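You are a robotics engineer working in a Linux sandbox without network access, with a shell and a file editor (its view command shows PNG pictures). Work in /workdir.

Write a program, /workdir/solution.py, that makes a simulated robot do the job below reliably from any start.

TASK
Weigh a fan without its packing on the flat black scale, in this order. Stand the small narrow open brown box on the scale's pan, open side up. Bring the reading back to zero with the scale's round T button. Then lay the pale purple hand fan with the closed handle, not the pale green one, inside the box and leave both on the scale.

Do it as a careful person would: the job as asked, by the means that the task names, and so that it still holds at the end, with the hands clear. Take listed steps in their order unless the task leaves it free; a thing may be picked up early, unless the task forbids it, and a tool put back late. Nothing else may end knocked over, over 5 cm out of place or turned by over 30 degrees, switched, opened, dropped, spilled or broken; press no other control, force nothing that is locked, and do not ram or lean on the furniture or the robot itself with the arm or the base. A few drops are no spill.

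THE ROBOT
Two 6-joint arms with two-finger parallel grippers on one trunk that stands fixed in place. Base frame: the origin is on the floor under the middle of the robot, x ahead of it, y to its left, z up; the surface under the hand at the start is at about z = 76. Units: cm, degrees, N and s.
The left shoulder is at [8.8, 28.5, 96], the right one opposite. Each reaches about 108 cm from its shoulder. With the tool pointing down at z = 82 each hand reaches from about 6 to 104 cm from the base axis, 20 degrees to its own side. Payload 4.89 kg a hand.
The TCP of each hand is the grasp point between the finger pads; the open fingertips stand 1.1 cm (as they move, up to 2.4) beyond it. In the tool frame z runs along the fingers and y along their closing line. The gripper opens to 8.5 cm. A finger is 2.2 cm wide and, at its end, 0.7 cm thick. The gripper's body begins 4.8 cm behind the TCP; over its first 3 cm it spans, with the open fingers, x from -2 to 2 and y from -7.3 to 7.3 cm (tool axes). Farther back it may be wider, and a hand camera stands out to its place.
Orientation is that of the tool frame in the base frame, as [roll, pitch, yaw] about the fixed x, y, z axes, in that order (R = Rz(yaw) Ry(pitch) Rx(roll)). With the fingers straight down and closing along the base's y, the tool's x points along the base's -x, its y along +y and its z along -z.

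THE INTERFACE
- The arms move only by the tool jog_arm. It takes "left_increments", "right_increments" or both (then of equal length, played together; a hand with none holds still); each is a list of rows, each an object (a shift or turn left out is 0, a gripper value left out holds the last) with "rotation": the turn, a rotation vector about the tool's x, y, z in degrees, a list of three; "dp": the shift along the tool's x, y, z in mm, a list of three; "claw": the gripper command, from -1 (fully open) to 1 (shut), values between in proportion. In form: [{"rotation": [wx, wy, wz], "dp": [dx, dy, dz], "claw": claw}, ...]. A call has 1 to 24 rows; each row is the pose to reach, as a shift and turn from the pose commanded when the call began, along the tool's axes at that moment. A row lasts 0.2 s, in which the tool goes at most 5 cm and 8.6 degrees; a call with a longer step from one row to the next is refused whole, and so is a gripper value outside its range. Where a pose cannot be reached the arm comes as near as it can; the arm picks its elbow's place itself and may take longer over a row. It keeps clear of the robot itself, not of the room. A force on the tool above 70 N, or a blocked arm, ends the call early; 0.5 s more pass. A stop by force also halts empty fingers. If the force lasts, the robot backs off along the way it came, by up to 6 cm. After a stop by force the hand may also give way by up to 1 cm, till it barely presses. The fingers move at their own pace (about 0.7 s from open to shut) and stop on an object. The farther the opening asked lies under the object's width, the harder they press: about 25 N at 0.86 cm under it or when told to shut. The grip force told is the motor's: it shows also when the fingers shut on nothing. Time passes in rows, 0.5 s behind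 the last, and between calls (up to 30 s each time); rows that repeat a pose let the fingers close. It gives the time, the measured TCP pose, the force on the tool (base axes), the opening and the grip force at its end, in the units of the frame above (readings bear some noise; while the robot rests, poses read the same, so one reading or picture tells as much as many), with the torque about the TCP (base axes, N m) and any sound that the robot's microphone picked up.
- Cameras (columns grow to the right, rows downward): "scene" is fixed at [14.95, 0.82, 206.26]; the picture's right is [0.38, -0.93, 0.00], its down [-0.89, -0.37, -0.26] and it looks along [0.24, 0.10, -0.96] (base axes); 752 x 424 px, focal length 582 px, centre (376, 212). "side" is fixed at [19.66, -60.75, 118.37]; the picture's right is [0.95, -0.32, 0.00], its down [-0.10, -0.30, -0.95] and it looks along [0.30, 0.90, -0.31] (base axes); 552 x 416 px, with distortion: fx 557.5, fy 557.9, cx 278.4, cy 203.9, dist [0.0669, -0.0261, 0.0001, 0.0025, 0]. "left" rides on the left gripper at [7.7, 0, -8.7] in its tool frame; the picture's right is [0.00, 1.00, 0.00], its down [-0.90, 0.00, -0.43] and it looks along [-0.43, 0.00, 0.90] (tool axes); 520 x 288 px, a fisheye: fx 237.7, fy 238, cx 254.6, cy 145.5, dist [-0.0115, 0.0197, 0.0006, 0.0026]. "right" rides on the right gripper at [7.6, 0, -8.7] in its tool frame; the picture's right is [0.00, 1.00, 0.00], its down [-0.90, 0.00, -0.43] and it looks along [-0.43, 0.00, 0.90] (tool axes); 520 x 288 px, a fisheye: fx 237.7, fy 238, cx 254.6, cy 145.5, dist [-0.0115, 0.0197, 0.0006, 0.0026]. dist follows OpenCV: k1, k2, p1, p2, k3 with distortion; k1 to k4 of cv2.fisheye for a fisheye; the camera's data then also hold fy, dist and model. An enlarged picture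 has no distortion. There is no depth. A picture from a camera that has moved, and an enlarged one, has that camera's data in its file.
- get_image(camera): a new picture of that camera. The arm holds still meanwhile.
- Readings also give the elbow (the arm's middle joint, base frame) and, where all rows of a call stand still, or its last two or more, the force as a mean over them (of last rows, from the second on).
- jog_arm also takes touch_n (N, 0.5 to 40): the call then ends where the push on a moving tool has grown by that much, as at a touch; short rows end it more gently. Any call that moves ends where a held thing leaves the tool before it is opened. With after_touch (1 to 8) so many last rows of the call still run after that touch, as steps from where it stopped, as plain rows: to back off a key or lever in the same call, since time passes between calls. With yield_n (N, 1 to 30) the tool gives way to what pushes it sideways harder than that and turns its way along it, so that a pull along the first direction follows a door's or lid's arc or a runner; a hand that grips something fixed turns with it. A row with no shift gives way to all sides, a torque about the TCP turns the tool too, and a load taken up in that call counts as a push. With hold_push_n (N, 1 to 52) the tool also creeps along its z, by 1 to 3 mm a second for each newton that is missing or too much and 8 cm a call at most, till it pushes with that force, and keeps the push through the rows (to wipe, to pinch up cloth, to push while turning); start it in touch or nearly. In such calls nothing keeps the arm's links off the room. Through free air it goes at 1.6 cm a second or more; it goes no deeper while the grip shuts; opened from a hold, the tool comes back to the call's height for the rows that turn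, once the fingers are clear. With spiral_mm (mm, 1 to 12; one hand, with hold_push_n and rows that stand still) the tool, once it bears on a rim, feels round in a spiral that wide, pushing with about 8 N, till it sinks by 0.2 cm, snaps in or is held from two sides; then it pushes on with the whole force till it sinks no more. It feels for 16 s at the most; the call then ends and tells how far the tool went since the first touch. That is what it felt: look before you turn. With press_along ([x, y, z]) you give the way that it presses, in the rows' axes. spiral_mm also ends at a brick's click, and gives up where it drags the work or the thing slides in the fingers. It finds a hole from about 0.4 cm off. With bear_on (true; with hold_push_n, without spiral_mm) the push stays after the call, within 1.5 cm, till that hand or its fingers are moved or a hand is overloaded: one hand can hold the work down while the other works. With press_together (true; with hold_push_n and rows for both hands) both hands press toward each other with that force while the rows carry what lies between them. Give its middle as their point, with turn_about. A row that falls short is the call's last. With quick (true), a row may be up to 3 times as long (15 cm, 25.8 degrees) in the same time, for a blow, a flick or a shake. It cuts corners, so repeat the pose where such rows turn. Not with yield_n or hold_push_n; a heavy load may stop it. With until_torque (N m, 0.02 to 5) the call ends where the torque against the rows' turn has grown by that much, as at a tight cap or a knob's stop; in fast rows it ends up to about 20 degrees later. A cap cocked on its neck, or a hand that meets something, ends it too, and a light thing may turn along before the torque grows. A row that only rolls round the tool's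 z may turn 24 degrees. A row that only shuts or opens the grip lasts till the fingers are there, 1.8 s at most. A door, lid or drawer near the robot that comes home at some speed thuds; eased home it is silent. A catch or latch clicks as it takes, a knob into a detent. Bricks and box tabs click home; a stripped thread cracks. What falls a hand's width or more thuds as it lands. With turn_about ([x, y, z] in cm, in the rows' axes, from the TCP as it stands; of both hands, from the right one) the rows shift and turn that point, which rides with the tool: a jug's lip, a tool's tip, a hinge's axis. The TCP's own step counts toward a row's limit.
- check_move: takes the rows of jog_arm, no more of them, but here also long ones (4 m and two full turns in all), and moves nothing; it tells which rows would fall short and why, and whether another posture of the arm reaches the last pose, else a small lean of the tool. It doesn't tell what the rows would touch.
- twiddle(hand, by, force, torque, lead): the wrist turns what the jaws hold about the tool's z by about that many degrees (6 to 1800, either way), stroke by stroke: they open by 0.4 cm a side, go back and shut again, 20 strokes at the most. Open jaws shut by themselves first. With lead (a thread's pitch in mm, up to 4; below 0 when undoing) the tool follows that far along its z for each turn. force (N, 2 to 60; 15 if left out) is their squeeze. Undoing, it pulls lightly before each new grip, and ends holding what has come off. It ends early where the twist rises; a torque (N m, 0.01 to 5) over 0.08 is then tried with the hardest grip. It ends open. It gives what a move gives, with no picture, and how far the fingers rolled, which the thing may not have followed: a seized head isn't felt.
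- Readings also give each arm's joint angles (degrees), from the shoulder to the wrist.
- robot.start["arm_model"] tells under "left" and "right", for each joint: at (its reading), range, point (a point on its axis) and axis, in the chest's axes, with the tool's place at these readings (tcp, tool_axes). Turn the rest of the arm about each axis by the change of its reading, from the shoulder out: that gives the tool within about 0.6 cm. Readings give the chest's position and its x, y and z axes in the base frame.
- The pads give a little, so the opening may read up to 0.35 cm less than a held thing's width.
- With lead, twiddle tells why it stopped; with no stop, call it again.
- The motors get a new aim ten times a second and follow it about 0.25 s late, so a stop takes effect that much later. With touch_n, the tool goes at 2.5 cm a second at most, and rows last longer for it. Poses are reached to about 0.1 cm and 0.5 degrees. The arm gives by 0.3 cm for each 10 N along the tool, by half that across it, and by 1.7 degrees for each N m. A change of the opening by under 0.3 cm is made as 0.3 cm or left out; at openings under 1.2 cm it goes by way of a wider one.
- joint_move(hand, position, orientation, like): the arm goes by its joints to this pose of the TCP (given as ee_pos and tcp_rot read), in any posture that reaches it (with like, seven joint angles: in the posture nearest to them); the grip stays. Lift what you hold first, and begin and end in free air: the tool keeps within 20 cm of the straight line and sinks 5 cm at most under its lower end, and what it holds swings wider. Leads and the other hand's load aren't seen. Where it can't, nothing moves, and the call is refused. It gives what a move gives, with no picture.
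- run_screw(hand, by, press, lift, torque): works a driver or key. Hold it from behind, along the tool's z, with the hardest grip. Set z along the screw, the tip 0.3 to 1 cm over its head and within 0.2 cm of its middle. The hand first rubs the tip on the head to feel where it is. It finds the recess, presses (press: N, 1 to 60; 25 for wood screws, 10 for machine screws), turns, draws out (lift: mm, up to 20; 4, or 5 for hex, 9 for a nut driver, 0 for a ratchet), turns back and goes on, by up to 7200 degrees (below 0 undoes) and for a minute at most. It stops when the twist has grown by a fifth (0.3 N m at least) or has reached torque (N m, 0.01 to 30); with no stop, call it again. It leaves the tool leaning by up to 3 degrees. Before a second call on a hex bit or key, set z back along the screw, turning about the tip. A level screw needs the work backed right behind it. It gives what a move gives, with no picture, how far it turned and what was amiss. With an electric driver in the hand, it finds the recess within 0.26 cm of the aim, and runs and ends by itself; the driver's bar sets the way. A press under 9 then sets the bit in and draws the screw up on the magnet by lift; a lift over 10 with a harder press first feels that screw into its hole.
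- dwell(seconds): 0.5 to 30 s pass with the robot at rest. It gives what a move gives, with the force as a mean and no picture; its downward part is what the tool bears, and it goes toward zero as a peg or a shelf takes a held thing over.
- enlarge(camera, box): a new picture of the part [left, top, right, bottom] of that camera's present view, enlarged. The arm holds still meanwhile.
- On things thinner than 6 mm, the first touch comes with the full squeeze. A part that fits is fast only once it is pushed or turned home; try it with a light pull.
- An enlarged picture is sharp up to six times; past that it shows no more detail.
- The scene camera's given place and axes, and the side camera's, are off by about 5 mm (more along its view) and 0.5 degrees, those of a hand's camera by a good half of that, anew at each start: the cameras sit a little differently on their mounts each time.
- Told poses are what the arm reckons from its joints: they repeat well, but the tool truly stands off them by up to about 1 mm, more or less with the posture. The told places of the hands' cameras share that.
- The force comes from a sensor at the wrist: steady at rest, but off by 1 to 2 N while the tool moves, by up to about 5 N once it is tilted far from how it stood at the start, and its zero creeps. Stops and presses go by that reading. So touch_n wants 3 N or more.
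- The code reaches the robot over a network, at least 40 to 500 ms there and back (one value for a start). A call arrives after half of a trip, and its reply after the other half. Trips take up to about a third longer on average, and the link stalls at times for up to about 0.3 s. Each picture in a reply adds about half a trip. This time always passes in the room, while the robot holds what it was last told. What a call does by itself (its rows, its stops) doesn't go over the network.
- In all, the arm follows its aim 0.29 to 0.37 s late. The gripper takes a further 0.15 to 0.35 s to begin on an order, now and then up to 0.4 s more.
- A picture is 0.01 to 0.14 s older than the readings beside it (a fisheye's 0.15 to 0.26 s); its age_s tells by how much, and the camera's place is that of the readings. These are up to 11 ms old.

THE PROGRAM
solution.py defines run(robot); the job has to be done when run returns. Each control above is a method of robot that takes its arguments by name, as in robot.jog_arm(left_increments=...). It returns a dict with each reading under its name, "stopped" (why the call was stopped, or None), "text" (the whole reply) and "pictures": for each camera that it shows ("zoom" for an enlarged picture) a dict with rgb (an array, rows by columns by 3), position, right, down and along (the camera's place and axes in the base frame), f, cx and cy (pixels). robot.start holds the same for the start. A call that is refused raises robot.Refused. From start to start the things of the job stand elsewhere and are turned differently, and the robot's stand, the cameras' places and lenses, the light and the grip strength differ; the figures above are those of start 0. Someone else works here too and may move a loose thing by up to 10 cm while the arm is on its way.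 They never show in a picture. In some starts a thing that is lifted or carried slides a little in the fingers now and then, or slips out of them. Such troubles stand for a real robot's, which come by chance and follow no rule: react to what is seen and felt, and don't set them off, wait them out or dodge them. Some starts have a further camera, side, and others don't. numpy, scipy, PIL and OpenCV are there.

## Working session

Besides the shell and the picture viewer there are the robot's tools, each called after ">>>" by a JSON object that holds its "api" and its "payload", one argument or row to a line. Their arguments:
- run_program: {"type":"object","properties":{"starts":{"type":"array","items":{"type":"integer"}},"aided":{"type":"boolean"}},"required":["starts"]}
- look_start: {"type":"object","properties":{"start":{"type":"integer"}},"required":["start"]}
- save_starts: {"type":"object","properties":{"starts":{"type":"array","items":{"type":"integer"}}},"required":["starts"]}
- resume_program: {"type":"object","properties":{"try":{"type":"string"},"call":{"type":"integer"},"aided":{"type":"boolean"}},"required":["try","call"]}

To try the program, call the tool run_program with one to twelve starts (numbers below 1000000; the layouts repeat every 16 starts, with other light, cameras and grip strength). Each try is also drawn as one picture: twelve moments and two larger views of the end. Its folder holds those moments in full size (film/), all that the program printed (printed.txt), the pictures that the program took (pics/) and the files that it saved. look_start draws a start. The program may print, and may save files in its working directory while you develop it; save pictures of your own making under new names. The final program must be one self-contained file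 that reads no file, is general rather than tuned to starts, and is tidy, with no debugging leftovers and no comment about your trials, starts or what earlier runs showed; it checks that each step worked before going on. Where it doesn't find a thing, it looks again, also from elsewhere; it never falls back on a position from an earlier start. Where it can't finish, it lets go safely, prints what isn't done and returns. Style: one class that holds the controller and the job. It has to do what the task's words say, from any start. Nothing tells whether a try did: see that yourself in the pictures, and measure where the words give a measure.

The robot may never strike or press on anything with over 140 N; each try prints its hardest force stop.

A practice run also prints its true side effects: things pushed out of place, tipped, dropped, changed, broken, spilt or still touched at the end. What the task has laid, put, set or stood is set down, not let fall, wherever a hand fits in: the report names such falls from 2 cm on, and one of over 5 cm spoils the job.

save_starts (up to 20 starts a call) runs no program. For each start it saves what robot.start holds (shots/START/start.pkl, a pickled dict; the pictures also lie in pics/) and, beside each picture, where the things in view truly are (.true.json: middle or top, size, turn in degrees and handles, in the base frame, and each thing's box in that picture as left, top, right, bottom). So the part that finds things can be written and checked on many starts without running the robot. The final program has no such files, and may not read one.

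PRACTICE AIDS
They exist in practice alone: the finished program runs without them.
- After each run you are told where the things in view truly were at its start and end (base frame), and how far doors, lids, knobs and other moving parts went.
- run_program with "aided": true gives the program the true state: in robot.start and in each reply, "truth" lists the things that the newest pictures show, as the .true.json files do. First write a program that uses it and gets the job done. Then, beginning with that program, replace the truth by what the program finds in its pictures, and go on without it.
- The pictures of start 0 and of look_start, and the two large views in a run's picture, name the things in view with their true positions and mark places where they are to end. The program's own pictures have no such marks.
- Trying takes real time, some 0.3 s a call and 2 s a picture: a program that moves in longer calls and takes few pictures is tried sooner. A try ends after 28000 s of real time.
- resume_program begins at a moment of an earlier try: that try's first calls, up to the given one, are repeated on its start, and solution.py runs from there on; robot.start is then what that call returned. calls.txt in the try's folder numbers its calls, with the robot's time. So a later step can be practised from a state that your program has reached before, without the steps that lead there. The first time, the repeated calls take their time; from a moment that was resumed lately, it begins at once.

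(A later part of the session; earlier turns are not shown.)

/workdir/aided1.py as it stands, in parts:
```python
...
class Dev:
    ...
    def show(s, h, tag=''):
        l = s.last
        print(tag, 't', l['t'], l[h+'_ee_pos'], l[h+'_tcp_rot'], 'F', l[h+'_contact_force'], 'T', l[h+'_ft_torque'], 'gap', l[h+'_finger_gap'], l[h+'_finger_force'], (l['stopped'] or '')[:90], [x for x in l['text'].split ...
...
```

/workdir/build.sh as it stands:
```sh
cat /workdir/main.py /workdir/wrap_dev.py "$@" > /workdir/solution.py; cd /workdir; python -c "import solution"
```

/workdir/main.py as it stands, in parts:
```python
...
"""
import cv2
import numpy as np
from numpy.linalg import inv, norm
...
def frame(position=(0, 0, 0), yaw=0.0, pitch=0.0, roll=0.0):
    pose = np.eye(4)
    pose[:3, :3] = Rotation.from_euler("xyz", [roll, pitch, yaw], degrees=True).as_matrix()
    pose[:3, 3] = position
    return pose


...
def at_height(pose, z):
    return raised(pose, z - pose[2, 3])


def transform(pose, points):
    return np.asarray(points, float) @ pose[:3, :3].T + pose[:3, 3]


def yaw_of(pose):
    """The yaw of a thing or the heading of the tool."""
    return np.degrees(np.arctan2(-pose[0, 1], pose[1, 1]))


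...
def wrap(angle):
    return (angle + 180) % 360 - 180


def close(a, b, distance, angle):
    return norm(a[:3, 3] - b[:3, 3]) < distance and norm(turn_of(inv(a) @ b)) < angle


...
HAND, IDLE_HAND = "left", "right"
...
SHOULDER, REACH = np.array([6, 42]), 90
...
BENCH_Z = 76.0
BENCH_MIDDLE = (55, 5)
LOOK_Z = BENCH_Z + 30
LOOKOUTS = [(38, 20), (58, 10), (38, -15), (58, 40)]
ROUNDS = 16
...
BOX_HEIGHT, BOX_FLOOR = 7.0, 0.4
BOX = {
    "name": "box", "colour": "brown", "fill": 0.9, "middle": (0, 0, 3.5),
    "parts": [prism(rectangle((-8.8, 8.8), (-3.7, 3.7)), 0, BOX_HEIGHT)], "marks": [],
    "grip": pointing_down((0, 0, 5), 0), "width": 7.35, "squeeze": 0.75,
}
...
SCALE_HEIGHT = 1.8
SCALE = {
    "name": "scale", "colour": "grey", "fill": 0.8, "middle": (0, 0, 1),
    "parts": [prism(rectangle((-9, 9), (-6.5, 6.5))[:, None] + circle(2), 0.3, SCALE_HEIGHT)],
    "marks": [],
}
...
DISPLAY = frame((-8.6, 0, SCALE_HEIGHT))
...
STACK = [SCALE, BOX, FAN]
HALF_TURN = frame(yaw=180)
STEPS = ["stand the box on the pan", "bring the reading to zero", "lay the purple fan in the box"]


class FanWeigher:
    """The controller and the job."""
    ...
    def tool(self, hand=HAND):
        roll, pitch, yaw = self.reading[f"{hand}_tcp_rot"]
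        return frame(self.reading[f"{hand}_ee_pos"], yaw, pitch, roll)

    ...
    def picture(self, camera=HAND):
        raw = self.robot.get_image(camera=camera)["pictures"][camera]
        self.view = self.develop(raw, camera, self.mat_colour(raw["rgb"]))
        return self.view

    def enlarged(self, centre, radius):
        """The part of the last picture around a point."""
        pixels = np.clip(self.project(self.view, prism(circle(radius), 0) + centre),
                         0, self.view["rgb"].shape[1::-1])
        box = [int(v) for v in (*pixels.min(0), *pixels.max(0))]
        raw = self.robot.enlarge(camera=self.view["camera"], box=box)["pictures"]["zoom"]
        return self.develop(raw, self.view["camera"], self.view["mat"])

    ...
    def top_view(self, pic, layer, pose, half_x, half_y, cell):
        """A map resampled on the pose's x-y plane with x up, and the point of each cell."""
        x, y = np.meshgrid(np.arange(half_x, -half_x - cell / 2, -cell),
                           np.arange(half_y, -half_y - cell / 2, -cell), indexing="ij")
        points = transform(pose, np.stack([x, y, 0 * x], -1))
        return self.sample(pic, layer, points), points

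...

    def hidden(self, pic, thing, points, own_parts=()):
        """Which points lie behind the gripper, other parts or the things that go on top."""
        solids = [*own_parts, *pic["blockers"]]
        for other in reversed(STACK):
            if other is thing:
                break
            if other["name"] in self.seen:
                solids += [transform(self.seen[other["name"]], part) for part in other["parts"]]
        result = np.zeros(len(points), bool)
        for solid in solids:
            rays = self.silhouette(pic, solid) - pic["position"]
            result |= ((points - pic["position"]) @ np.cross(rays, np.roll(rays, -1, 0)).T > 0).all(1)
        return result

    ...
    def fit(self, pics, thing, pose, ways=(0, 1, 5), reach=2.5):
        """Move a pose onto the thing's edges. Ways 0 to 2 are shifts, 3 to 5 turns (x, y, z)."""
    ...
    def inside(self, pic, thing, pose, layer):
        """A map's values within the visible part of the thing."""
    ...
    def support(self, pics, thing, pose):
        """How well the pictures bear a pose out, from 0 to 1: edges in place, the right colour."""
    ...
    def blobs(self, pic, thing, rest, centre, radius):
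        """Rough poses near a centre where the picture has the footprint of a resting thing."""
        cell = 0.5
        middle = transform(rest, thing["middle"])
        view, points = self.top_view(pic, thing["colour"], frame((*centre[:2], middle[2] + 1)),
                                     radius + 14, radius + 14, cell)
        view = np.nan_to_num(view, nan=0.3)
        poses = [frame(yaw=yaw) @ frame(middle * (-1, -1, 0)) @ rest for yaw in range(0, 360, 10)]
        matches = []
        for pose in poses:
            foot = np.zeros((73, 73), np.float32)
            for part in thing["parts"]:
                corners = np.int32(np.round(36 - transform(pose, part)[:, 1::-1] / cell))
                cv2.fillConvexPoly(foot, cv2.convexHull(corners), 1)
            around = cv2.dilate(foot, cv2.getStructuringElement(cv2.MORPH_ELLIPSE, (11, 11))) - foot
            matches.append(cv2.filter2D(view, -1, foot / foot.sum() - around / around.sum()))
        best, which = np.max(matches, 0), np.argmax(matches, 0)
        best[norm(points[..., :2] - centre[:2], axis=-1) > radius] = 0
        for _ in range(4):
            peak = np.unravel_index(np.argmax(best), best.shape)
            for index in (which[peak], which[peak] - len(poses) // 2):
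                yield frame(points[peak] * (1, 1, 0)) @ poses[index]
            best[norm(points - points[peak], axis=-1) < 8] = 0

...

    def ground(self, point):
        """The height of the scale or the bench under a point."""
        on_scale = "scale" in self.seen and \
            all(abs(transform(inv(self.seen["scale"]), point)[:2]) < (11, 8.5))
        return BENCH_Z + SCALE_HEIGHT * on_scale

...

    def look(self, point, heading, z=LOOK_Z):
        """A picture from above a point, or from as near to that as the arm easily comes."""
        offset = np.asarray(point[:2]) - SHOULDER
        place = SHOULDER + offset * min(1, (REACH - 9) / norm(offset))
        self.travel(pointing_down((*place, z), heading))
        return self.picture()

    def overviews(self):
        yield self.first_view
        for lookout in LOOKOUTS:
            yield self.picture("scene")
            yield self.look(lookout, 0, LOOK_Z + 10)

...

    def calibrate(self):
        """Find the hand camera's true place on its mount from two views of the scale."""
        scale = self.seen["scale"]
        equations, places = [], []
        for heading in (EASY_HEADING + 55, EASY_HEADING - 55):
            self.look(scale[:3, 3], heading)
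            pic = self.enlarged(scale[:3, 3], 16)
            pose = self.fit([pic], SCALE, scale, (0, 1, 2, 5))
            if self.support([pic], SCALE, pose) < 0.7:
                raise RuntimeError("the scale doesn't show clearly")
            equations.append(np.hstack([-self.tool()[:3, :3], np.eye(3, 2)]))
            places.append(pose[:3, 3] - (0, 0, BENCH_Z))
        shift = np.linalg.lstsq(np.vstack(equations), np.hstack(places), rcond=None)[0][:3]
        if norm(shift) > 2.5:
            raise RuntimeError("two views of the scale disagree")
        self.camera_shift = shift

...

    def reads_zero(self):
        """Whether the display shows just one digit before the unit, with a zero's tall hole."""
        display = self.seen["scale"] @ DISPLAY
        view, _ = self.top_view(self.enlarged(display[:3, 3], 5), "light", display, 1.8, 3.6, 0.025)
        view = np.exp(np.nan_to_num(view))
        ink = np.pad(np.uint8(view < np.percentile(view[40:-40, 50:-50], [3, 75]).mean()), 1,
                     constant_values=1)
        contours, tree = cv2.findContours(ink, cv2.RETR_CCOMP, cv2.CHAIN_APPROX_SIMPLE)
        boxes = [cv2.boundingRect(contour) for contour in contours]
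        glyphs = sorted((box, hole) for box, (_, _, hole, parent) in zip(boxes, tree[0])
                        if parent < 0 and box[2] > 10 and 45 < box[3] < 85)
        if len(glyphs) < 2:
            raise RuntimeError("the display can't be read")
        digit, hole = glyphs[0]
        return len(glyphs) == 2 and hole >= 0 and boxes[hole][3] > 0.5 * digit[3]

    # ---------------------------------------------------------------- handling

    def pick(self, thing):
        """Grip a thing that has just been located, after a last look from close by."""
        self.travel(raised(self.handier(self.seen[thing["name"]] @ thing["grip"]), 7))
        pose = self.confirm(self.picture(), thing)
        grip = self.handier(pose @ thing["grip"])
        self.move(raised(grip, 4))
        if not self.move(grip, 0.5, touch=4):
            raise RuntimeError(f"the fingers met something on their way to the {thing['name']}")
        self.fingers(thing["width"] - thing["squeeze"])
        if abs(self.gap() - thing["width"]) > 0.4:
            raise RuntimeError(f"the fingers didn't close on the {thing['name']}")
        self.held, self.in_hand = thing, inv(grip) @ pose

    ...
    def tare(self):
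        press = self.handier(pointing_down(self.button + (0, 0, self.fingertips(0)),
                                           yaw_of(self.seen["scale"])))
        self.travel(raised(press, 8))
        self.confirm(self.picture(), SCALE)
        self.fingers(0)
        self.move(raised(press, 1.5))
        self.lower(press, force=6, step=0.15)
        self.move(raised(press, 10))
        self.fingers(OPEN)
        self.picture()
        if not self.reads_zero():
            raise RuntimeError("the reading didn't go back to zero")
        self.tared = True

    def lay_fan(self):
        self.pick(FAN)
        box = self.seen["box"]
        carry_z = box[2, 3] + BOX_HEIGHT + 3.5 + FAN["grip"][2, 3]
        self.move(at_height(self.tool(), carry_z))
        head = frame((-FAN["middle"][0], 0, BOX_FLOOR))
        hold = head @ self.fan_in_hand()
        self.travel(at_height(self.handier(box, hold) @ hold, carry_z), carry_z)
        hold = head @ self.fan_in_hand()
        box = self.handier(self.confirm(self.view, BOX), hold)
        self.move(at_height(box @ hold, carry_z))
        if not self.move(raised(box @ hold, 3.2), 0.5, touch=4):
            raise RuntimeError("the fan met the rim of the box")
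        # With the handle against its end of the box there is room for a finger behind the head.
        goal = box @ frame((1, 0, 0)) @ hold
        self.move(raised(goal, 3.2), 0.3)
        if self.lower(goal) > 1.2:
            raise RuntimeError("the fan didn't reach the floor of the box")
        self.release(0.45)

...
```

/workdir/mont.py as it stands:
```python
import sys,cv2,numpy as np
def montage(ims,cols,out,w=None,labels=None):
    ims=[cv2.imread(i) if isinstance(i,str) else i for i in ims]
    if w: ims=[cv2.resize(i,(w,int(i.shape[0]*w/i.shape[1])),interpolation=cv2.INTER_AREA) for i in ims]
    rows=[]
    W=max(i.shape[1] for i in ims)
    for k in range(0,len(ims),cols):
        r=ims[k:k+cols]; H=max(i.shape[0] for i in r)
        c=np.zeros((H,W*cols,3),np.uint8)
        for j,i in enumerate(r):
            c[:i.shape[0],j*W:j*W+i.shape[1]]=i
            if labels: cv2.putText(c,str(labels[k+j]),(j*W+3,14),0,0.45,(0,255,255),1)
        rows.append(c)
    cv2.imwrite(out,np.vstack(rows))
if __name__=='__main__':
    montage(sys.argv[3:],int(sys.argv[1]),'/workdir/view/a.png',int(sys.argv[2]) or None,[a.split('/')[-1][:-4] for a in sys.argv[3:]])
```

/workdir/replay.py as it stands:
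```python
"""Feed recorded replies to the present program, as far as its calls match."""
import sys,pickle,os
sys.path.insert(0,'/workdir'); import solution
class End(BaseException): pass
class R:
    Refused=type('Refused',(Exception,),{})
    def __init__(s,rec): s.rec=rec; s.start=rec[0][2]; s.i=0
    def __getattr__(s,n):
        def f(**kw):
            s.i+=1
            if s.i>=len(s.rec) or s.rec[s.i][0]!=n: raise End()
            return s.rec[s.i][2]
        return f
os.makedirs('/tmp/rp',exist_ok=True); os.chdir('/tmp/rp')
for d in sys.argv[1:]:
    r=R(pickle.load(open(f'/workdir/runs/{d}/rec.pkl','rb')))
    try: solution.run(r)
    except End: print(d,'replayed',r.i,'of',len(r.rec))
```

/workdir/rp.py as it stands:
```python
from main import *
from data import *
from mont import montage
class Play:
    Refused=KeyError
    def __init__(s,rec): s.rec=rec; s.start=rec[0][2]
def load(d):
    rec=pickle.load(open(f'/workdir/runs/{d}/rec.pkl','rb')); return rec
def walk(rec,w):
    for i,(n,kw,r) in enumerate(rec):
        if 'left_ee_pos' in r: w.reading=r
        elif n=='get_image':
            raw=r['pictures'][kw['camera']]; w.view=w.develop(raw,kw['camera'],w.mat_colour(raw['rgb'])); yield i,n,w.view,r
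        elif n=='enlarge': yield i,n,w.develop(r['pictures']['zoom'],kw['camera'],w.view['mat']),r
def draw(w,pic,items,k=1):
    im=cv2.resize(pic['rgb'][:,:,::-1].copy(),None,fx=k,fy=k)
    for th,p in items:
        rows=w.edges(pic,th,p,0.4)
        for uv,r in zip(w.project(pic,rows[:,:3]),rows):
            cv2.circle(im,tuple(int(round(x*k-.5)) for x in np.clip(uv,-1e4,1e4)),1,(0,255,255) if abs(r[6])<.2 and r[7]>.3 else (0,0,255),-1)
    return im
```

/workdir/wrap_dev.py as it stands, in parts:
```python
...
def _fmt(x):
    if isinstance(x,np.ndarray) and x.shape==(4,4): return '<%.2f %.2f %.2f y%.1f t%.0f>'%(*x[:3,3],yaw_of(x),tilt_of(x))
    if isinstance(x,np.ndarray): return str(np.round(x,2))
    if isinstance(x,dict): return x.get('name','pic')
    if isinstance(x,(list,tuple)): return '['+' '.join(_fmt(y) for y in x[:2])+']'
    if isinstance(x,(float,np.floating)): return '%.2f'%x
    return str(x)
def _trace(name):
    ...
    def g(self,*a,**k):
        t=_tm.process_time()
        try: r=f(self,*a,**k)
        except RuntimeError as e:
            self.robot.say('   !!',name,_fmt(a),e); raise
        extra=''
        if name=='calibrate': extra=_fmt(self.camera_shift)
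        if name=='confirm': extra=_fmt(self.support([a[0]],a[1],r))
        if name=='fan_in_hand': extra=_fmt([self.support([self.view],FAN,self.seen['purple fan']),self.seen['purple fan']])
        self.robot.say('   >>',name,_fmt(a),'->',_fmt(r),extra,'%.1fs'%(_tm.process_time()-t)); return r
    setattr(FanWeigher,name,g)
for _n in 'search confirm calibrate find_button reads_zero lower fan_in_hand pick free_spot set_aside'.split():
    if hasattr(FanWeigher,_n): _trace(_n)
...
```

View /workdir/view/a.png

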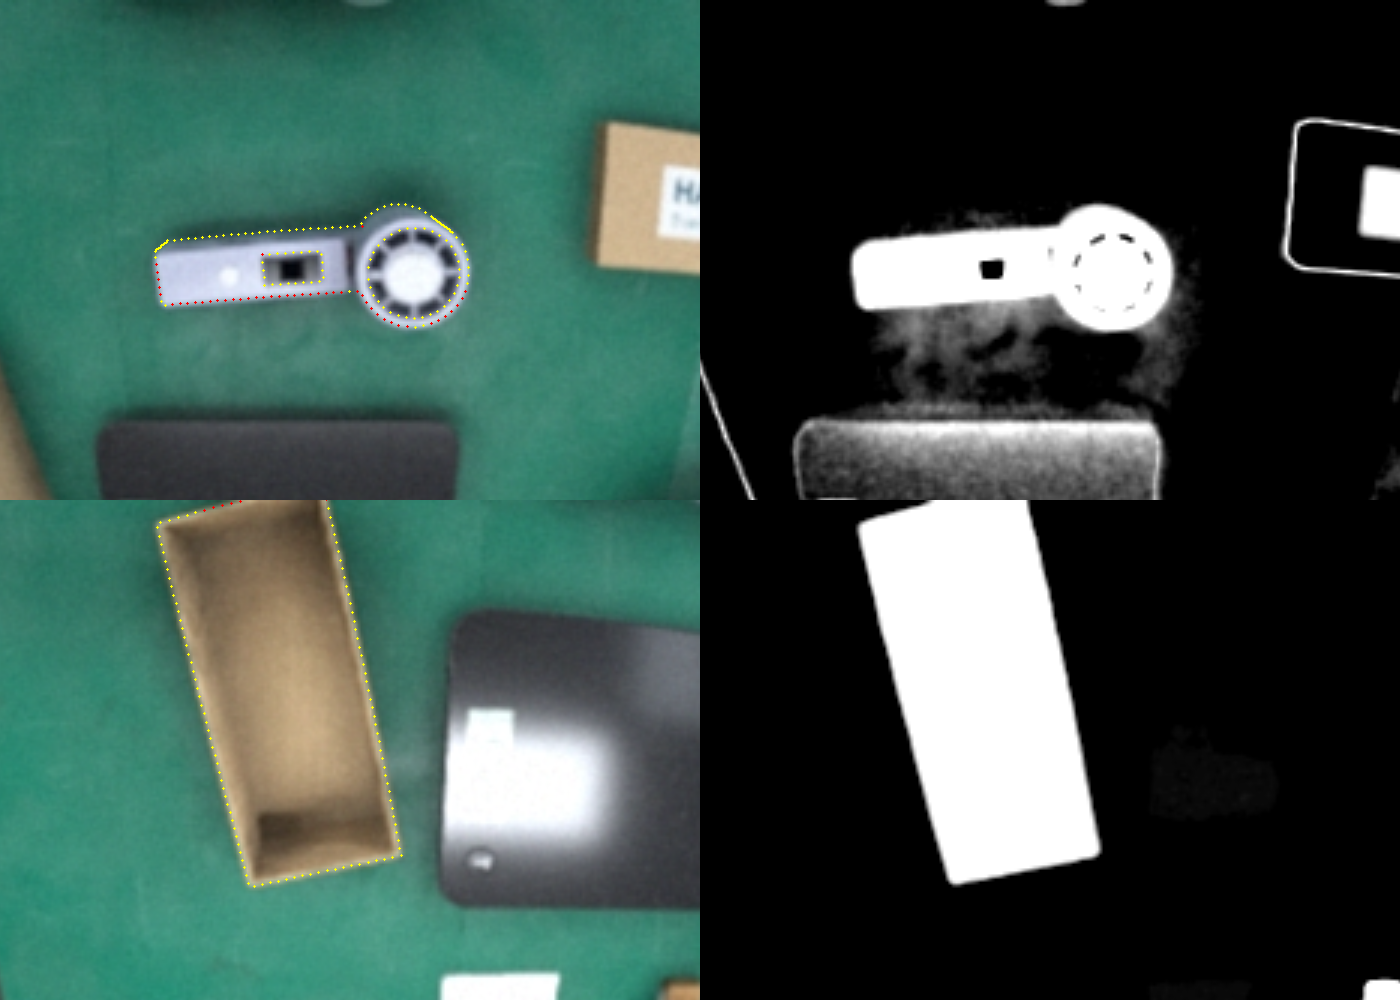

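```bash
cd /workdir; cat > ed.py <<'E'
s=open('/workdir/main.py').read()
def rep(a,b):
    global s
    assert s.count(a)==1,(s.count(a),a)
    s=s.replace(a,b)
def repall(a,b):
    global s
    assert a in s,a
    s=s.replace(a,b)
def between(a,b,new):
    global s
    i=s.index(a); j=s.index(b,i); s=s[:i]+new+s[j:]
def save(): open('/workdir/main.py','w').write(s)
E
python - <<'E'
from ed import *
rep('"middle": (0, 0, 3.5),','"middle": (0, 0, 3.5), "floor": BOX_FLOOR,')
rep('"middle": (0, 0, 1),','"middle": (0, 0, 1), "floor": SCALE_HEIGHT,')
rep('LOOKOUTS =','LOOK_HEADINGS = (-90, 0, 75)\nLOOKOUTS =')
rep('''        for other in reversed(STACK):
            if other is thing:
                break
            if other["name"] in self.seen:
                solids += [transform(self.seen[other["name"]], part) for part in other["parts"]]
''','''        for other, pose in self.others(reversed(STACK), thing):
            solids += [transform(pose, part) for part in other["parts"]]
''')
rep('''    def hidden(self''','''    def others(self, things, last):
        """Those things before the last one that have been seen, with their poses."""
        return [(thing, self.seen[thing["name"]])
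                for thing in takewhile(lambda t: t is not last, things) if thing["name"] in self.seen]

    def hidden(self''')
rep('import cv2\n','from itertools import takewhile\n\nimport cv2\n')
between('    def ground(self','    def look(self','''    def ground(self, thing, point):
        """The height at which a thing rests at a point: on the bench, the scale or in the box."""
        return BENCH_Z + sum(
            other["floor"] for other, pose in self.others(STACK, thing)
            if all(abs(transform(inv(pose), point)[:2]) < other["parts"][0].max(0)[:2]))

    def settle(self, pic, thing, pose, reach):
        """Fit a thing that stands level; gives support and pose. Rough cameras may be off in z."""
        pose = at_height(pose, self.ground(thing, transform(pose, thing["middle"])))
        pose = self.fit([pic], thing, pose, reach=reach)
        if pic["camera"] != HAND or self.camera_shift is None:
            nearer = self.fit([pic], thing, pose, (0, 1, 2, 5), 0.6)
            pose = nearer if close(nearer, pose, 3, 10) else pose
        return self.support([pic], thing, pose), pose

    def search(self, pic, thing, centre, radius):
        """Likely poses of the thing near a centre and within reach, the best first."""
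        found = [self.settle(pic, thing, pose, 2.5)
                 for pose in self.blobs(pic, thing, frame((0, 0, BENCH_Z)), centre, radius)]
        return [pose for score, pose in sorted(found, key=lambda item: -item[0])
                if score > 0.3 and norm(pose[:2, 3] - SHOULDER) < REACH]

    def tumbled(self, pics, thing, centre):
        """The best support and pose for a thing that may lie in any way."""
        poses = [self.fit(pics, thing, self.fit(pics, thing, pose, (0, 1, 2, 5)), range(6))
                 for pose in self.blobs(pics[0], thing, frame((0, 0, BENCH_Z)), centre, 10)]
        return max(((self.support(pics, thing, pose), pose) for pose in poses), key=lambda i: i[0])

''')
between('    def overviews(self','    def calibrate(','''    def headings(self):
        return sorted(LOOK_HEADINGS, key=lambda heading: abs(wrap(heading - yaw_of(self.tool()))))

    def leads(self, thing):
        """Where to look: at the last sight of a thing, then wherever wider views suggest it."""
        if thing["name"] in self.seen:
            yield self.seen[thing["name"]]
        else:
            yield from self.search(self.first_view, thing, BENCH_MIDDLE, 60)[:1]
        for lookout in LOOKOUTS:
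            yield from self.search(self.look(lookout, 0, LOOK_Z + 10), thing, BENCH_MIDDLE, 60)
            yield from self.search(self.picture("scene"), thing, BENCH_MIDDLE, 60)

    def sightings(self, thing):
        """Follow the leads, and yield each pose that looks from above bear out."""
        visited = []
        for lead in self.leads(thing):
            middle = transform(lead, thing["middle"])
            if any(norm(middle[:2] - place) < 4 for place in visited):
                continue
            visited.append(middle[:2])
            pics = []
            for heading in self.headings():
                found = self.search(self.look(middle, heading), thing, middle, 14)
                if found:
                    middle = transform(found[0], thing["middle"])
                if norm(middle[:2] - self.tool()[:2, 3]) > 3:
                    self.look(middle, heading)
                pics.append(self.enlarged(middle, 15))
                for score, pose in (self.settle(pics[-1], thing, pose, 1) for pose in found[:2]):
                    if score > 0.85:
                        yield pose
                        break
            score, pose = self.tumbled(pics, thing, middle)
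            if score > 0.7:
                yield pose
        raise RuntimeError(f"the {thing['name']} wasn't found")

    def confirm(self, thing):
        """Refine a thing's pose in the last picture; it has to be where it was seen."""
        before = self.seen[thing["name"]]
        pose = self.fit([self.view], thing, before, reach=1.2)
        if self.support([self.view], thing, pose) < 0.55 or not close(pose, before, 0.7, 4):
            raise RuntimeError(f"the {thing['name']} isn't where it was seen")
        self.seen[thing["name"]] = pose
        return pose

''')
between('    def reads_zero(self','    # ---------------------------------------------------------------- handling','''    def glyphs(self):
        """For each character on the display, whether it has the tall hole of a zero."""
        display = self.seen["scale"] @ DISPLAY
        view, _ = self.top_view(self.enlarged(display[:3, 3], 5), "light", display, 1.8, 3.6, 0.025)
        view = np.exp(np.nan_to_num(view))
        ink = np.uint8(view < np.percentile(view[40:-40, 50:-50], [3, 75]).mean())
        contours, tree = cv2.findContours(np.pad(ink, 1, constant_values=1), cv2.RETR_CCOMP,
                                          cv2.CHAIN_APPROX_SIMPLE)
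        boxes = [cv2.boundingRect(contour) for contour in contours]
        found = sorted((box, hole) for box, (_, _, hole, parent) in zip(boxes, tree[0])
                       if parent < 0 and 20 < box[2] < 110 and 50 < box[3] < 80)
        return [hole >= 0 and boxes[hole][3] > 0.6 * box[3] for box, hole in found]

    def reads_zero(self):
        """Whether the display shows a lone zero and the unit. Glare calls for another view."""
        glyphs = self.glyphs()
        for heading in self.headings():
            if len(glyphs) < 2:
                self.look(self.seen["scale"][:3, 3], heading)
                glyphs = self.glyphs()
        if len(glyphs) < 2:
            raise RuntimeError("the display can't be read")
        return len(glyphs) == 2 and glyphs[0]

''')
rep('''        pose = self.confirm(self.picture(), thing)
''','''        self.picture()
        pose = self.confirm(thing)
''')
rep('''        self.confirm(self.picture(), SCALE)
''','''        self.picture()
        self.confirm(SCALE)
''')
rep('self.confirm(self.view, BOX)','self.confirm(BOX)')
rep('''            if not self.reads_zero():
                self.tare()''','''            if not (self.tared and self.reads_zero()):
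                self.tare()''')
save()
E
sed -i "s/self.support(\[a\[0\]\],a\[1\],r)/self.support([self.view],a[0],r)/; s/'search confirm/'settle tumbled glyphs confirm/; s/ reads_zero lower/ lower/" wrap_dev.py
sed -i "s/^        extra=''$/        extra=''\n        if name=='settle' and a[3]>1: return r/" wrap_dev.py
sh build.sh; python replay.py 011_start103; tail -2 /tmp/rp/log.txt | cut -c1-150
```

```text
Trouble: the arm fell short of its goal.
t 10.6 8 calls
011_start103 replayed 8 of 64
   >> settle [pic scale] -> [0.38 <63.73 0.25 75.80 y-179.9 t0>]  0.0s
7 jog_arm t 10.6 [63.69, 0.08, 106.02] [-180.0, 0.0, -164.8] F [0.1, 0.1, 0.0] gap 8.53  
```

>>> {"api": "run_program", "payload": {
  "starts": [103,104],
  "aided": true
}}

```text
start 103: the program ran to its end; ended at 136 s after 98 calls; force stops 0; side effects: none; picture: runs/012_start103/film.png
truly, at the start (base frame, cm): fan box middle [34.0, 26.5, 79.5], turned -125.0 degrees; bench scale pan top [65.8, 0.0, 77.8], turned -90.0 degrees; bench scale tare button middle [55.4, -5.5, 77.9], slid to -0.0 (shut 0.0, open 0.2); finished fan middle [66.0, 17.6, 79.2], turned -176.0 degrees; fan box top [34.0, 26.5, 76.1], turned -125.0 degrees; handle cover middle [61.1, 34.0, 79.0], turned 180.0 degrees; finished fan middle [64.0, 34.0, 79.2], turned 180.0 degrees; bench scale middle [64.0, 0.0, 76.9], turned -90.0 degrees; lot card middle [58.0, -20.0, 76.1], turned -90.0 degrees; rubber stamp middle [71.0, -17.0, 79.9], turned -90.0 degrees; purple fan power button middle [62.1, 17.4, 79.4], slid to -0.0 (shut 0.0, open 0.1); handle cover middle [63.1, 17.4, 79.0], turned -176.0 degrees; ink pad middle [69.0, -35.0, 76.8], turned -90.0 degrees; air tester switch middle [65.6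, 70.0, 81.1], turned to 0.0 degrees (shut 0.0, open 90.0); zero key middle [53.8, 69.5, 78.5], slid to -0.0 (shut 0.0, open 0.2); tally counter middle [55.0, 72.0, 77.1], turned -90.0 degrees
truly, at the end (base frame, cm): fan box middle [65.8, 0.0, 81.3], turned -180.0 degrees; bench scale pan top [65.8, 0.0, 77.8], turned -90.0 degrees; bench scale tare button middle [55.4, -5.5, 77.9], slid to -0.0 (shut 0.0, open 0.2); finished fan middle [65.8, -0.7, 81.4], turned -89.0 degrees; fan box top [65.8, 0.0, 77.9], turned -180.0 degrees; purple fan power button middle [65.9, -4.6, 81.6], slid to -0.0 (shut 0.0, open 0.1); handle cover middle [65.8, -3.6, 81.1], turned -89.0 degrees; fan impeller middle [65.8, 4.3, 80.5], turned to -7.5 degrees (shut 0.0, open 360.0); bench scale middle [64.0, 0.0, 76.9], turned -90.0 degrees; rubber stamp middle [71.0, -17.0, 79.9], turned -90.0 degrees; lot card middle [58.0, -20.0, 76.1], turned -90.0 degrees; green fan power button middle [60.1, 34.0, 79.4], slid to -0.0 (shut 0.0, open 0.1); handle cover middle [61.1, 34.0, 79.0], turned 180.0 degrees; finished fan middle [64.0, 34.0, 79.2], turned 180.0 degrees; box lid middle [91.0, 22.0, 77.0], turned -90.0 degrees
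truly, parts that move: bench scale tare button slides from 0 (shut) to 2 (open) mm: -0 at the start, -0 to 1.5 on the way, -0 at the end; purple fan power button slides from 0 (shut) to 1 (open) mm: -0 at the start, -0 to -0 on the way, -0 at the end; air tester switch turns from 0 (shut) to 90 (open) degrees: 0 at the start, 0 to 0 on the way, 0 at the end; zero key slides from 0 (shut) to 2 (open) mm: -0 at the start, -0 to -0 on the way, -0 at the end; green fan power button slides from 0 (shut) to 1 (open) mm: -0 at the start, -0 to -0 on the way, -0 at the end; fan impeller turns from 0 (shut) to 360 (open) degrees: -0 at the start, -7.5 to -0 on the way, -7.5 at the end; fan impeller turns from 0 (shut) to 360 (open) degrees: -0 at the start, -0 to -0 on the way, -0 at the end; fan impeller turns from 0 (shut) to 360 (open) degrees: 0 at the start, 0 to 0 on the way, 0 at the end
Done.
t 135.4 99 calls

start 104: the program ran to its end; ended at 146 s after 94 calls; force stops 0; side effects: none; picture: runs/012_start104/film.png
truly, at the start (base frame, cm): fan box middle [38.4, 27.1, 79.5], turned 66.0 degrees; bench scale pan top [65.8, -10.0, 77.8], turned -90.0 degrees; bench scale tare button middle [55.4, -15.5, 77.9], slid to -0.0 (shut 0.0, open 0.2); finished fan middle [66.0, 7.6, 79.2], turned -176.0 degrees; fan box top [38.4, 27.1, 76.1], turned 66.0 degrees; vane wheel middle [76.0, 43.0, 98.5], turned to 0.0 degrees (shut 0.0, open 360.0); green fan power button middle [60.1, 24.0, 79.4], slid to -0.0 (shut 0.0, open 0.1); handle cover middle [61.1, 24.0, 79.0], turned 180.0 degrees; air tester switch middle [65.6, 60.0, 81.1], turned to 0.0 degrees (shut 0.0, open 90.0); bench scale middle [64.0, -10.0, 76.9], turned -90.0 degrees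; finished fan middle [64.0, 24.0, 79.2], turned 180.0 degrees; fan impeller middle [69.0, 24.0, 78.3], turned to 0.0 degrees (shut 0.0, open 360.0); purple fan power button middle [62.1, 7.4, 79.4], slid to -0.0 (shut 0.0, open 0.1); zero key middle [53.8, 59.5, 78.5], slid to -0.0 (shut 0.0, open 0.2); handle cover middle [63.1, 7.4, 79.0], turned -176.0 degrees; tally counter middle [55.0, 62.0, 77.1], turned -90.0 degrees
truly, at the end (base frame, cm): fan box middle [65.7, -10.2, 81.3], turned 0.0 degrees; bench scale pan top [65.8, -10.0, 77.8], turned -90.0 degrees; bench scale tare button middle [55.4, -15.5, 77.9], slid to -0.0 (shut 0.0, open 0.2); finished fan middle [65.8, -11.0, 81.4], turned -89.0 degrees; fan box top [65.7, -10.2, 77.9], turned 0.0 degrees; purple fan power button middle [65.8, -14.9, 81.6], slid to -0.0 (shut 0.0, open 0.1); handle cover middle [65.8, -13.8, 81.1], turned -89.0 degrees; fan impeller middle [65.7, -5.9, 80.5], turned to -7.5 degrees (shut 0.0, open 360.0); bench scale middle [64.0, -10.0, 76.9], turned -90.0 degrees; rubber stamp middle [71.0, -27.0, 79.9], turned -90.0 degrees; lot card middle [58.0, -30.0, 76.1], turned -90.0 degrees; green fan power button middle [60.1, 24.0, 79.4], slid to -0.0 (shut 0.0, open 0.1); ink pad middle [69.0, -45.0, 76.8], turned -90.0 degrees; handle cover middle [61.1, 24.0, 79.0], turned 180.0 degrees; finished fan middle [64.0, 24.0, 79.2], turned 180.0 degrees; fan impeller middle [69.0, 24.0, 78.3], turned to 0.0 degrees (shut 0.0, open 360.0)
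truly, parts that move: bench scale tare button slides from 0 (shut) to 2 (open) mm: -0 at the start, -0 to 1.5 on the way, -0 at the end; vane wheel turns from 0 (shut) to 360 (open) degrees: 0 at the start, 0 to 0 on the way, 0 at the end; green fan power button slides from 0 (shut) to 1 (open) mm: -0 at the start, -0 to -0 on the way, -0 at the end; air tester switch turns from 0 (shut) to 90 (open) degrees: 0 at the start, 0 to 0 on the way, 0 at the end; fan impeller turns from 0 (shut) to 360 (open) degrees: 0 at the start, -7.5 to 0 on the way, -7.5 at the end; purple fan power button slides from 0 (shut) to 1 (open) mm: -0 at the start, -0 to -0 on the way, -0 at the end; zero key slides from 0 (shut) to 2 (open) mm: -0 at the start, -0 to -0 on the way, -0 at the end; count key slides from 0 (shut) to 2 (open) mm: -0 at the start, -0 to -0 on the way, -0 at the end
Done.
t 144.3 95 calls
```

```bash
cd /workdir; cat > summ.py <<'E'
import sys,glob,re
for f in sorted(sum([glob.glob(f'/workdir/runs/{p}*/log.txt') for p in sys.argv[1:]],[])):
    out=[]
    for l in open(f):
        m=re.match(r'\s+>> (\w+) \[(.*?)\] -> (.*) [\d.]+s$',l.rstrip())
        if l.startswith('   !!'): out.append('!!'+l.split()[1])
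        if not m: continue
        n,a,r=m.groups(); th='F' if 'fan' in a else 'B' if 'box' in a else 'S'
        if n=='settle': out.append(th+r[1:5].lstrip('0'))
        if n=='tumbled': out.append('TUMB'+th+r[1:5]+re.search(r' t\d+',r).group())
        if n=='confirm': out.append('c'+th+r.split()[-1].lstrip('0'))
        if n=='find_button': out.append('T'+r[1:5].lstrip('0'))
        if n=='glyphs': out.append('g'+''.join(x[0] for x in r.strip('[] ').split()))
        if n=='lower': out.append('L'+r.strip())
        if n=='fan_in_hand': out.append('h'+re.search(r'\[([\d.]+)',r).group(1).lstrip('0')+re.findall(r' (t\d+)',r)[-1])
    print(f.split('/')[-2][4:].replace('start',''),' '.join(out))
E
sed -i "s/for y in x\[:2\])+/for y in (x if len(x)>3 or (len(x) and isinstance(x[0],(bool,np.bool_))) else x[:2]))+/" wrap_dev.py; python summ.py 012
```

```text
103 S1.00 T.97 F.92 B1.00 S1.00 T.93 cB1.00 L0.64 F.97 B1.00 S.99 T.92 cS.96 L-0.23 gTF cF.96 h.95t0 h.96t0 cB.97 L0.21 F.71 F.24 F.87 B.50 B.75 B1.00 S1.00 T.95 gFF
104 S1.00 T.97 F.90 B1.00 S1.00 T.93 cB1.00 L0.15 F.95 B1.00 S.99 T.92 cS.97 L-0.20 gTF cF.94 h.96t0 h.95t1 cB.97 L0.12 F.70 F.28 F.89 B1.00 S.98 T.94 gFF
```

View /workdir/runs/012_start104/film.png

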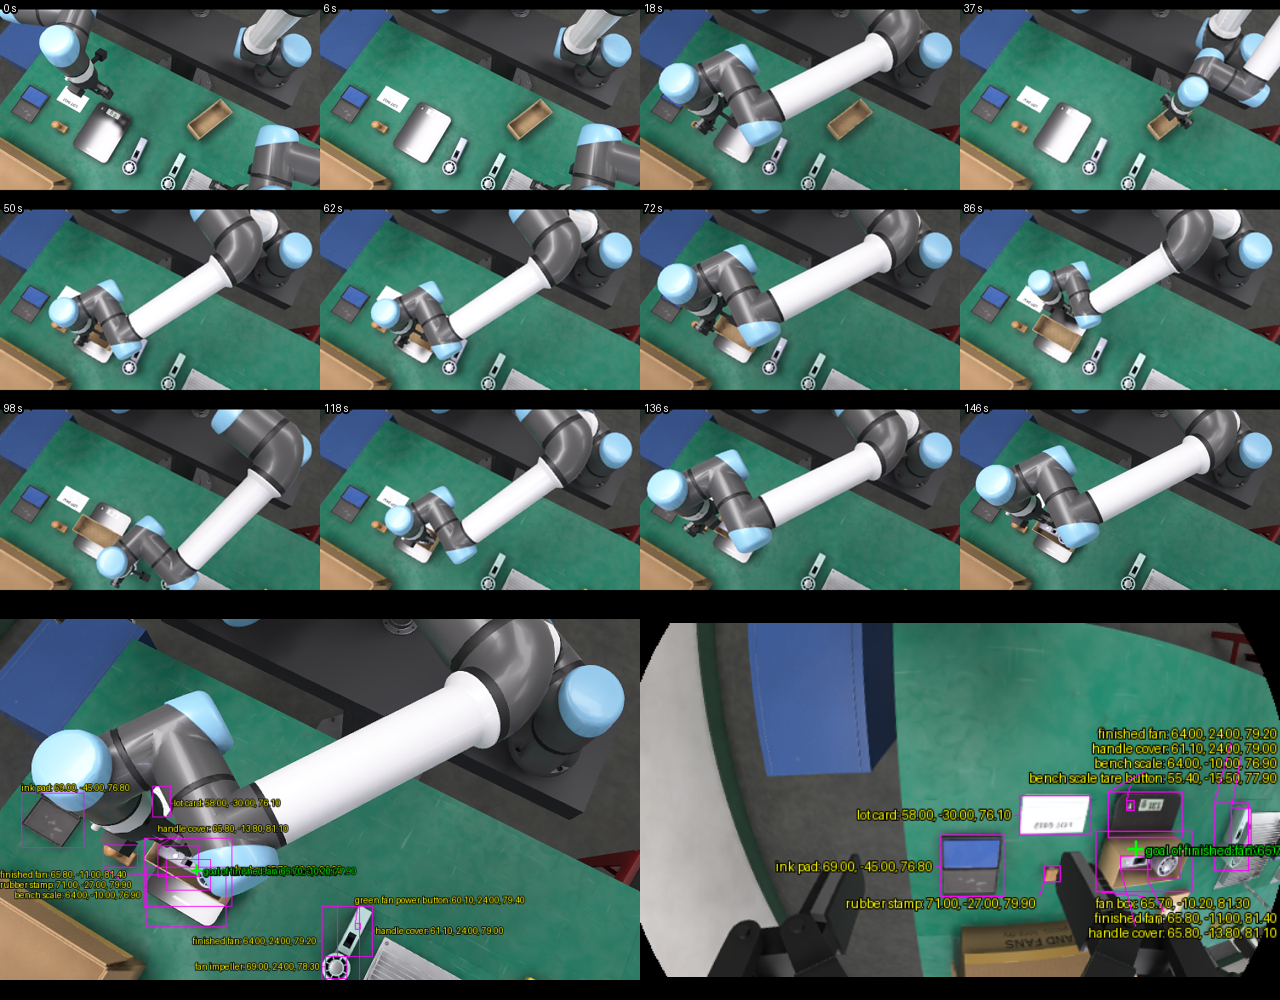

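```bash
cd /workdir; cp main.py old/main_v2.py; cat > show.py <<'E'
"""replay a run and draw fits; usage: show.py run maxscore"""
import sys,pickle,os,cv2,numpy as np
d=sys.argv[1]; mx=float(sys.argv[2]); first=int(sys.argv[3]) if len(sys.argv)>3 else 0
sys.path.insert(0,'/workdir'); import solution as S
from rp import draw,montage
ims=[];labs=[]
def add(w,pic,th,p,lab):
    ims.append(draw(w,pic,[(th,p)])); labs.append(lab); ims.append(cv2.cvtColor(np.uint8(pic[th['colour']]*255),cv2.COLOR_GRAY2BGR)); labs.append('fill %.2f'%w.inside(pic,th,p,th['colour']).mean())
f=S.FanWeigher.settle
def g(w,pic,th,p,reach):
    r=f(w,pic,th,p,reach)
    if reach<=1 and r[0]<mx: add(w,pic,th,r[1],'%d %.2f'%(len(w.robot.rec)-1,r[0]))
    return r
S.FanWeigher.settle=g
f2=S.FanWeigher.tumbled
def g2(w,pics,th,c):
    r=f2(w,pics,th,c)
    for pic in pics: add(w,pic,th,r[1],'%d tumbled %.2f %.2f'%(len(w.robot.rec)-1,r[0],w.support([pic],th,r[1])))
    return r
S.FanWeigher.tumbled=g2
sys.argv=['',d]; exec(open('/workdir/replay.py').read())
print(len(ims)//2,'fits'); montage(ims[2*first:][:12],4,'/workdir/view/a.png',380,labs[2*first:])
E
python show.py 012_start103 0.88
```

```text
Done.
t 135.4 99 calls
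5 fits
```

View /workdir/view/a.png

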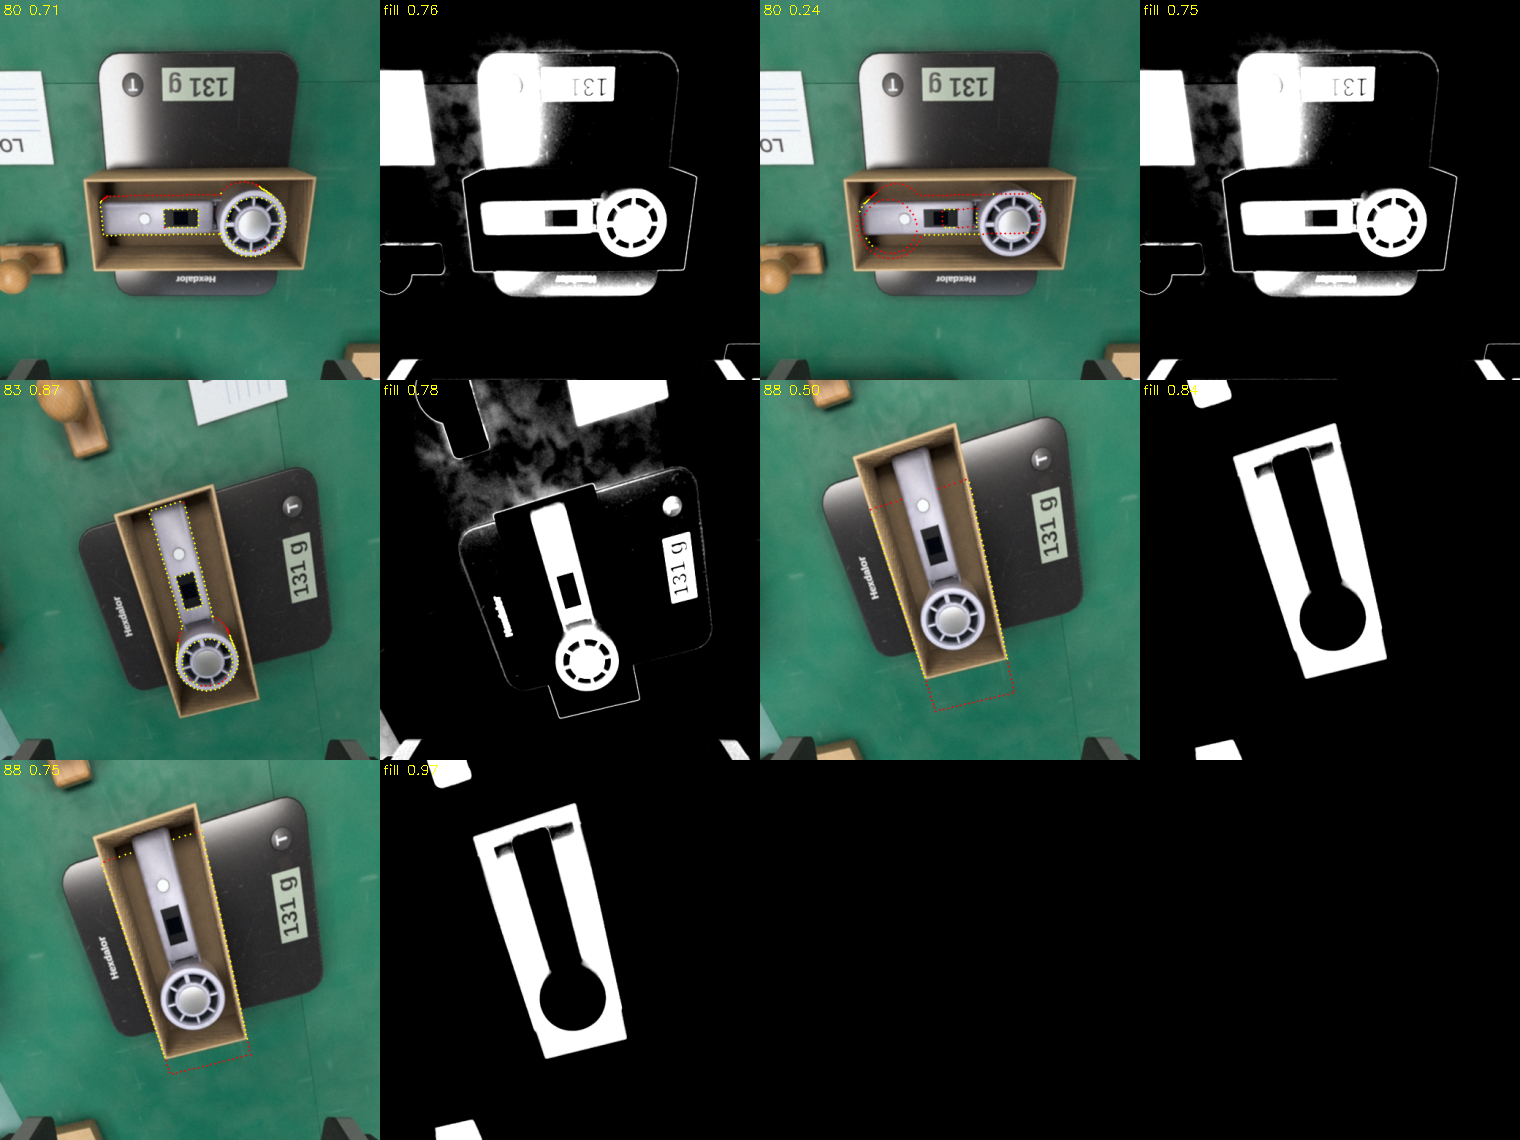

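```bash
cd /workdir; python - <<'E'
from ed import *
between('    def search(self','    def look(self','''    def search(self, pic, thing, centre=BENCH_MIDDLE, radius=60, guesses=()):
        """Likely poses of the thing near a centre and within reach, the best first."""
        guesses = [*guesses, *self.blobs(pic, thing, frame((0, 0, BENCH_Z)), centre, radius)]
        found = sorted((self.settle(pic, thing, pose, 2.5) for pose in guesses), key=SCORE)
        return [pose for score, pose in reversed(found)
                if score > 0.3 and norm(pose[:2, 3] - SHOULDER) < REACH]

    def tumbled(self, pics, thing, centre, level):
        """The best support and pose for a thing that may lie in any way; level ones go first."""
        guesses = [*level, *self.blobs(pics[0], thing, frame((0, 0, BENCH_Z)), centre, 10)]
        free = [self.fit(pics, thing, self.fit(pics, thing, pose, (0, 1, 2, 5)), range(6))
                for pose in guesses]
        return max(((self.support(pics, thing, pose) - penalty, pose)
                    for poses, penalty in ((level, 0), (free, 0.08)) for pose in poses), key=SCORE)

''')
repall(', thing, BENCH_MIDDLE, 60)',', thing)')
rep('''            pics = []
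            for heading in self.headings():
                found = self.search(self.look(middle, heading), thing, middle, 14)''','''            pics, level = [], []
            for heading in self.headings():
                found = self.search(self.look(middle, heading), thing, middle, 14, [lead])''')
between('''                for score, pose in (self.settle(pics[-1]''','''        raise RuntimeError(f"the {thing['name']} wasn't found")''','''                if found:
                    score, pose = self.settle(pics[-1], thing, found[0], 1)
                    level.append(pose)
                    if score > 0.85:
                        yield pose
            score, pose = self.tumbled(pics, thing, middle, level)
            if score > 0.6:
                yield pose
''')
rep('''        view = np.nan_to_num(view, nan=0.3)
''','''        view = np.nan_to_num(view, nan=0.3)
        view[self.hidden(pic, thing, points.reshape(-1, 3)).reshape(view.shape)] = 0.6
''')
rep('from itertools import takewhile\n','from itertools import takewhile\nfrom operator import itemgetter\n')
rep('HALF_TURN = frame(yaw=180)\n','HALF_TURN = frame(yaw=180)\nSCORE = itemgetter(0)\n')
save()
E
sh build.sh; python replay.py 012_start104 012_start103
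```

```text
Trouble: the arm fell short of its goal.
t 142.2 88 calls
012_start104 replayed 88 of 95
t 127.4 86 calls
012_start103 replayed 86 of 99
```

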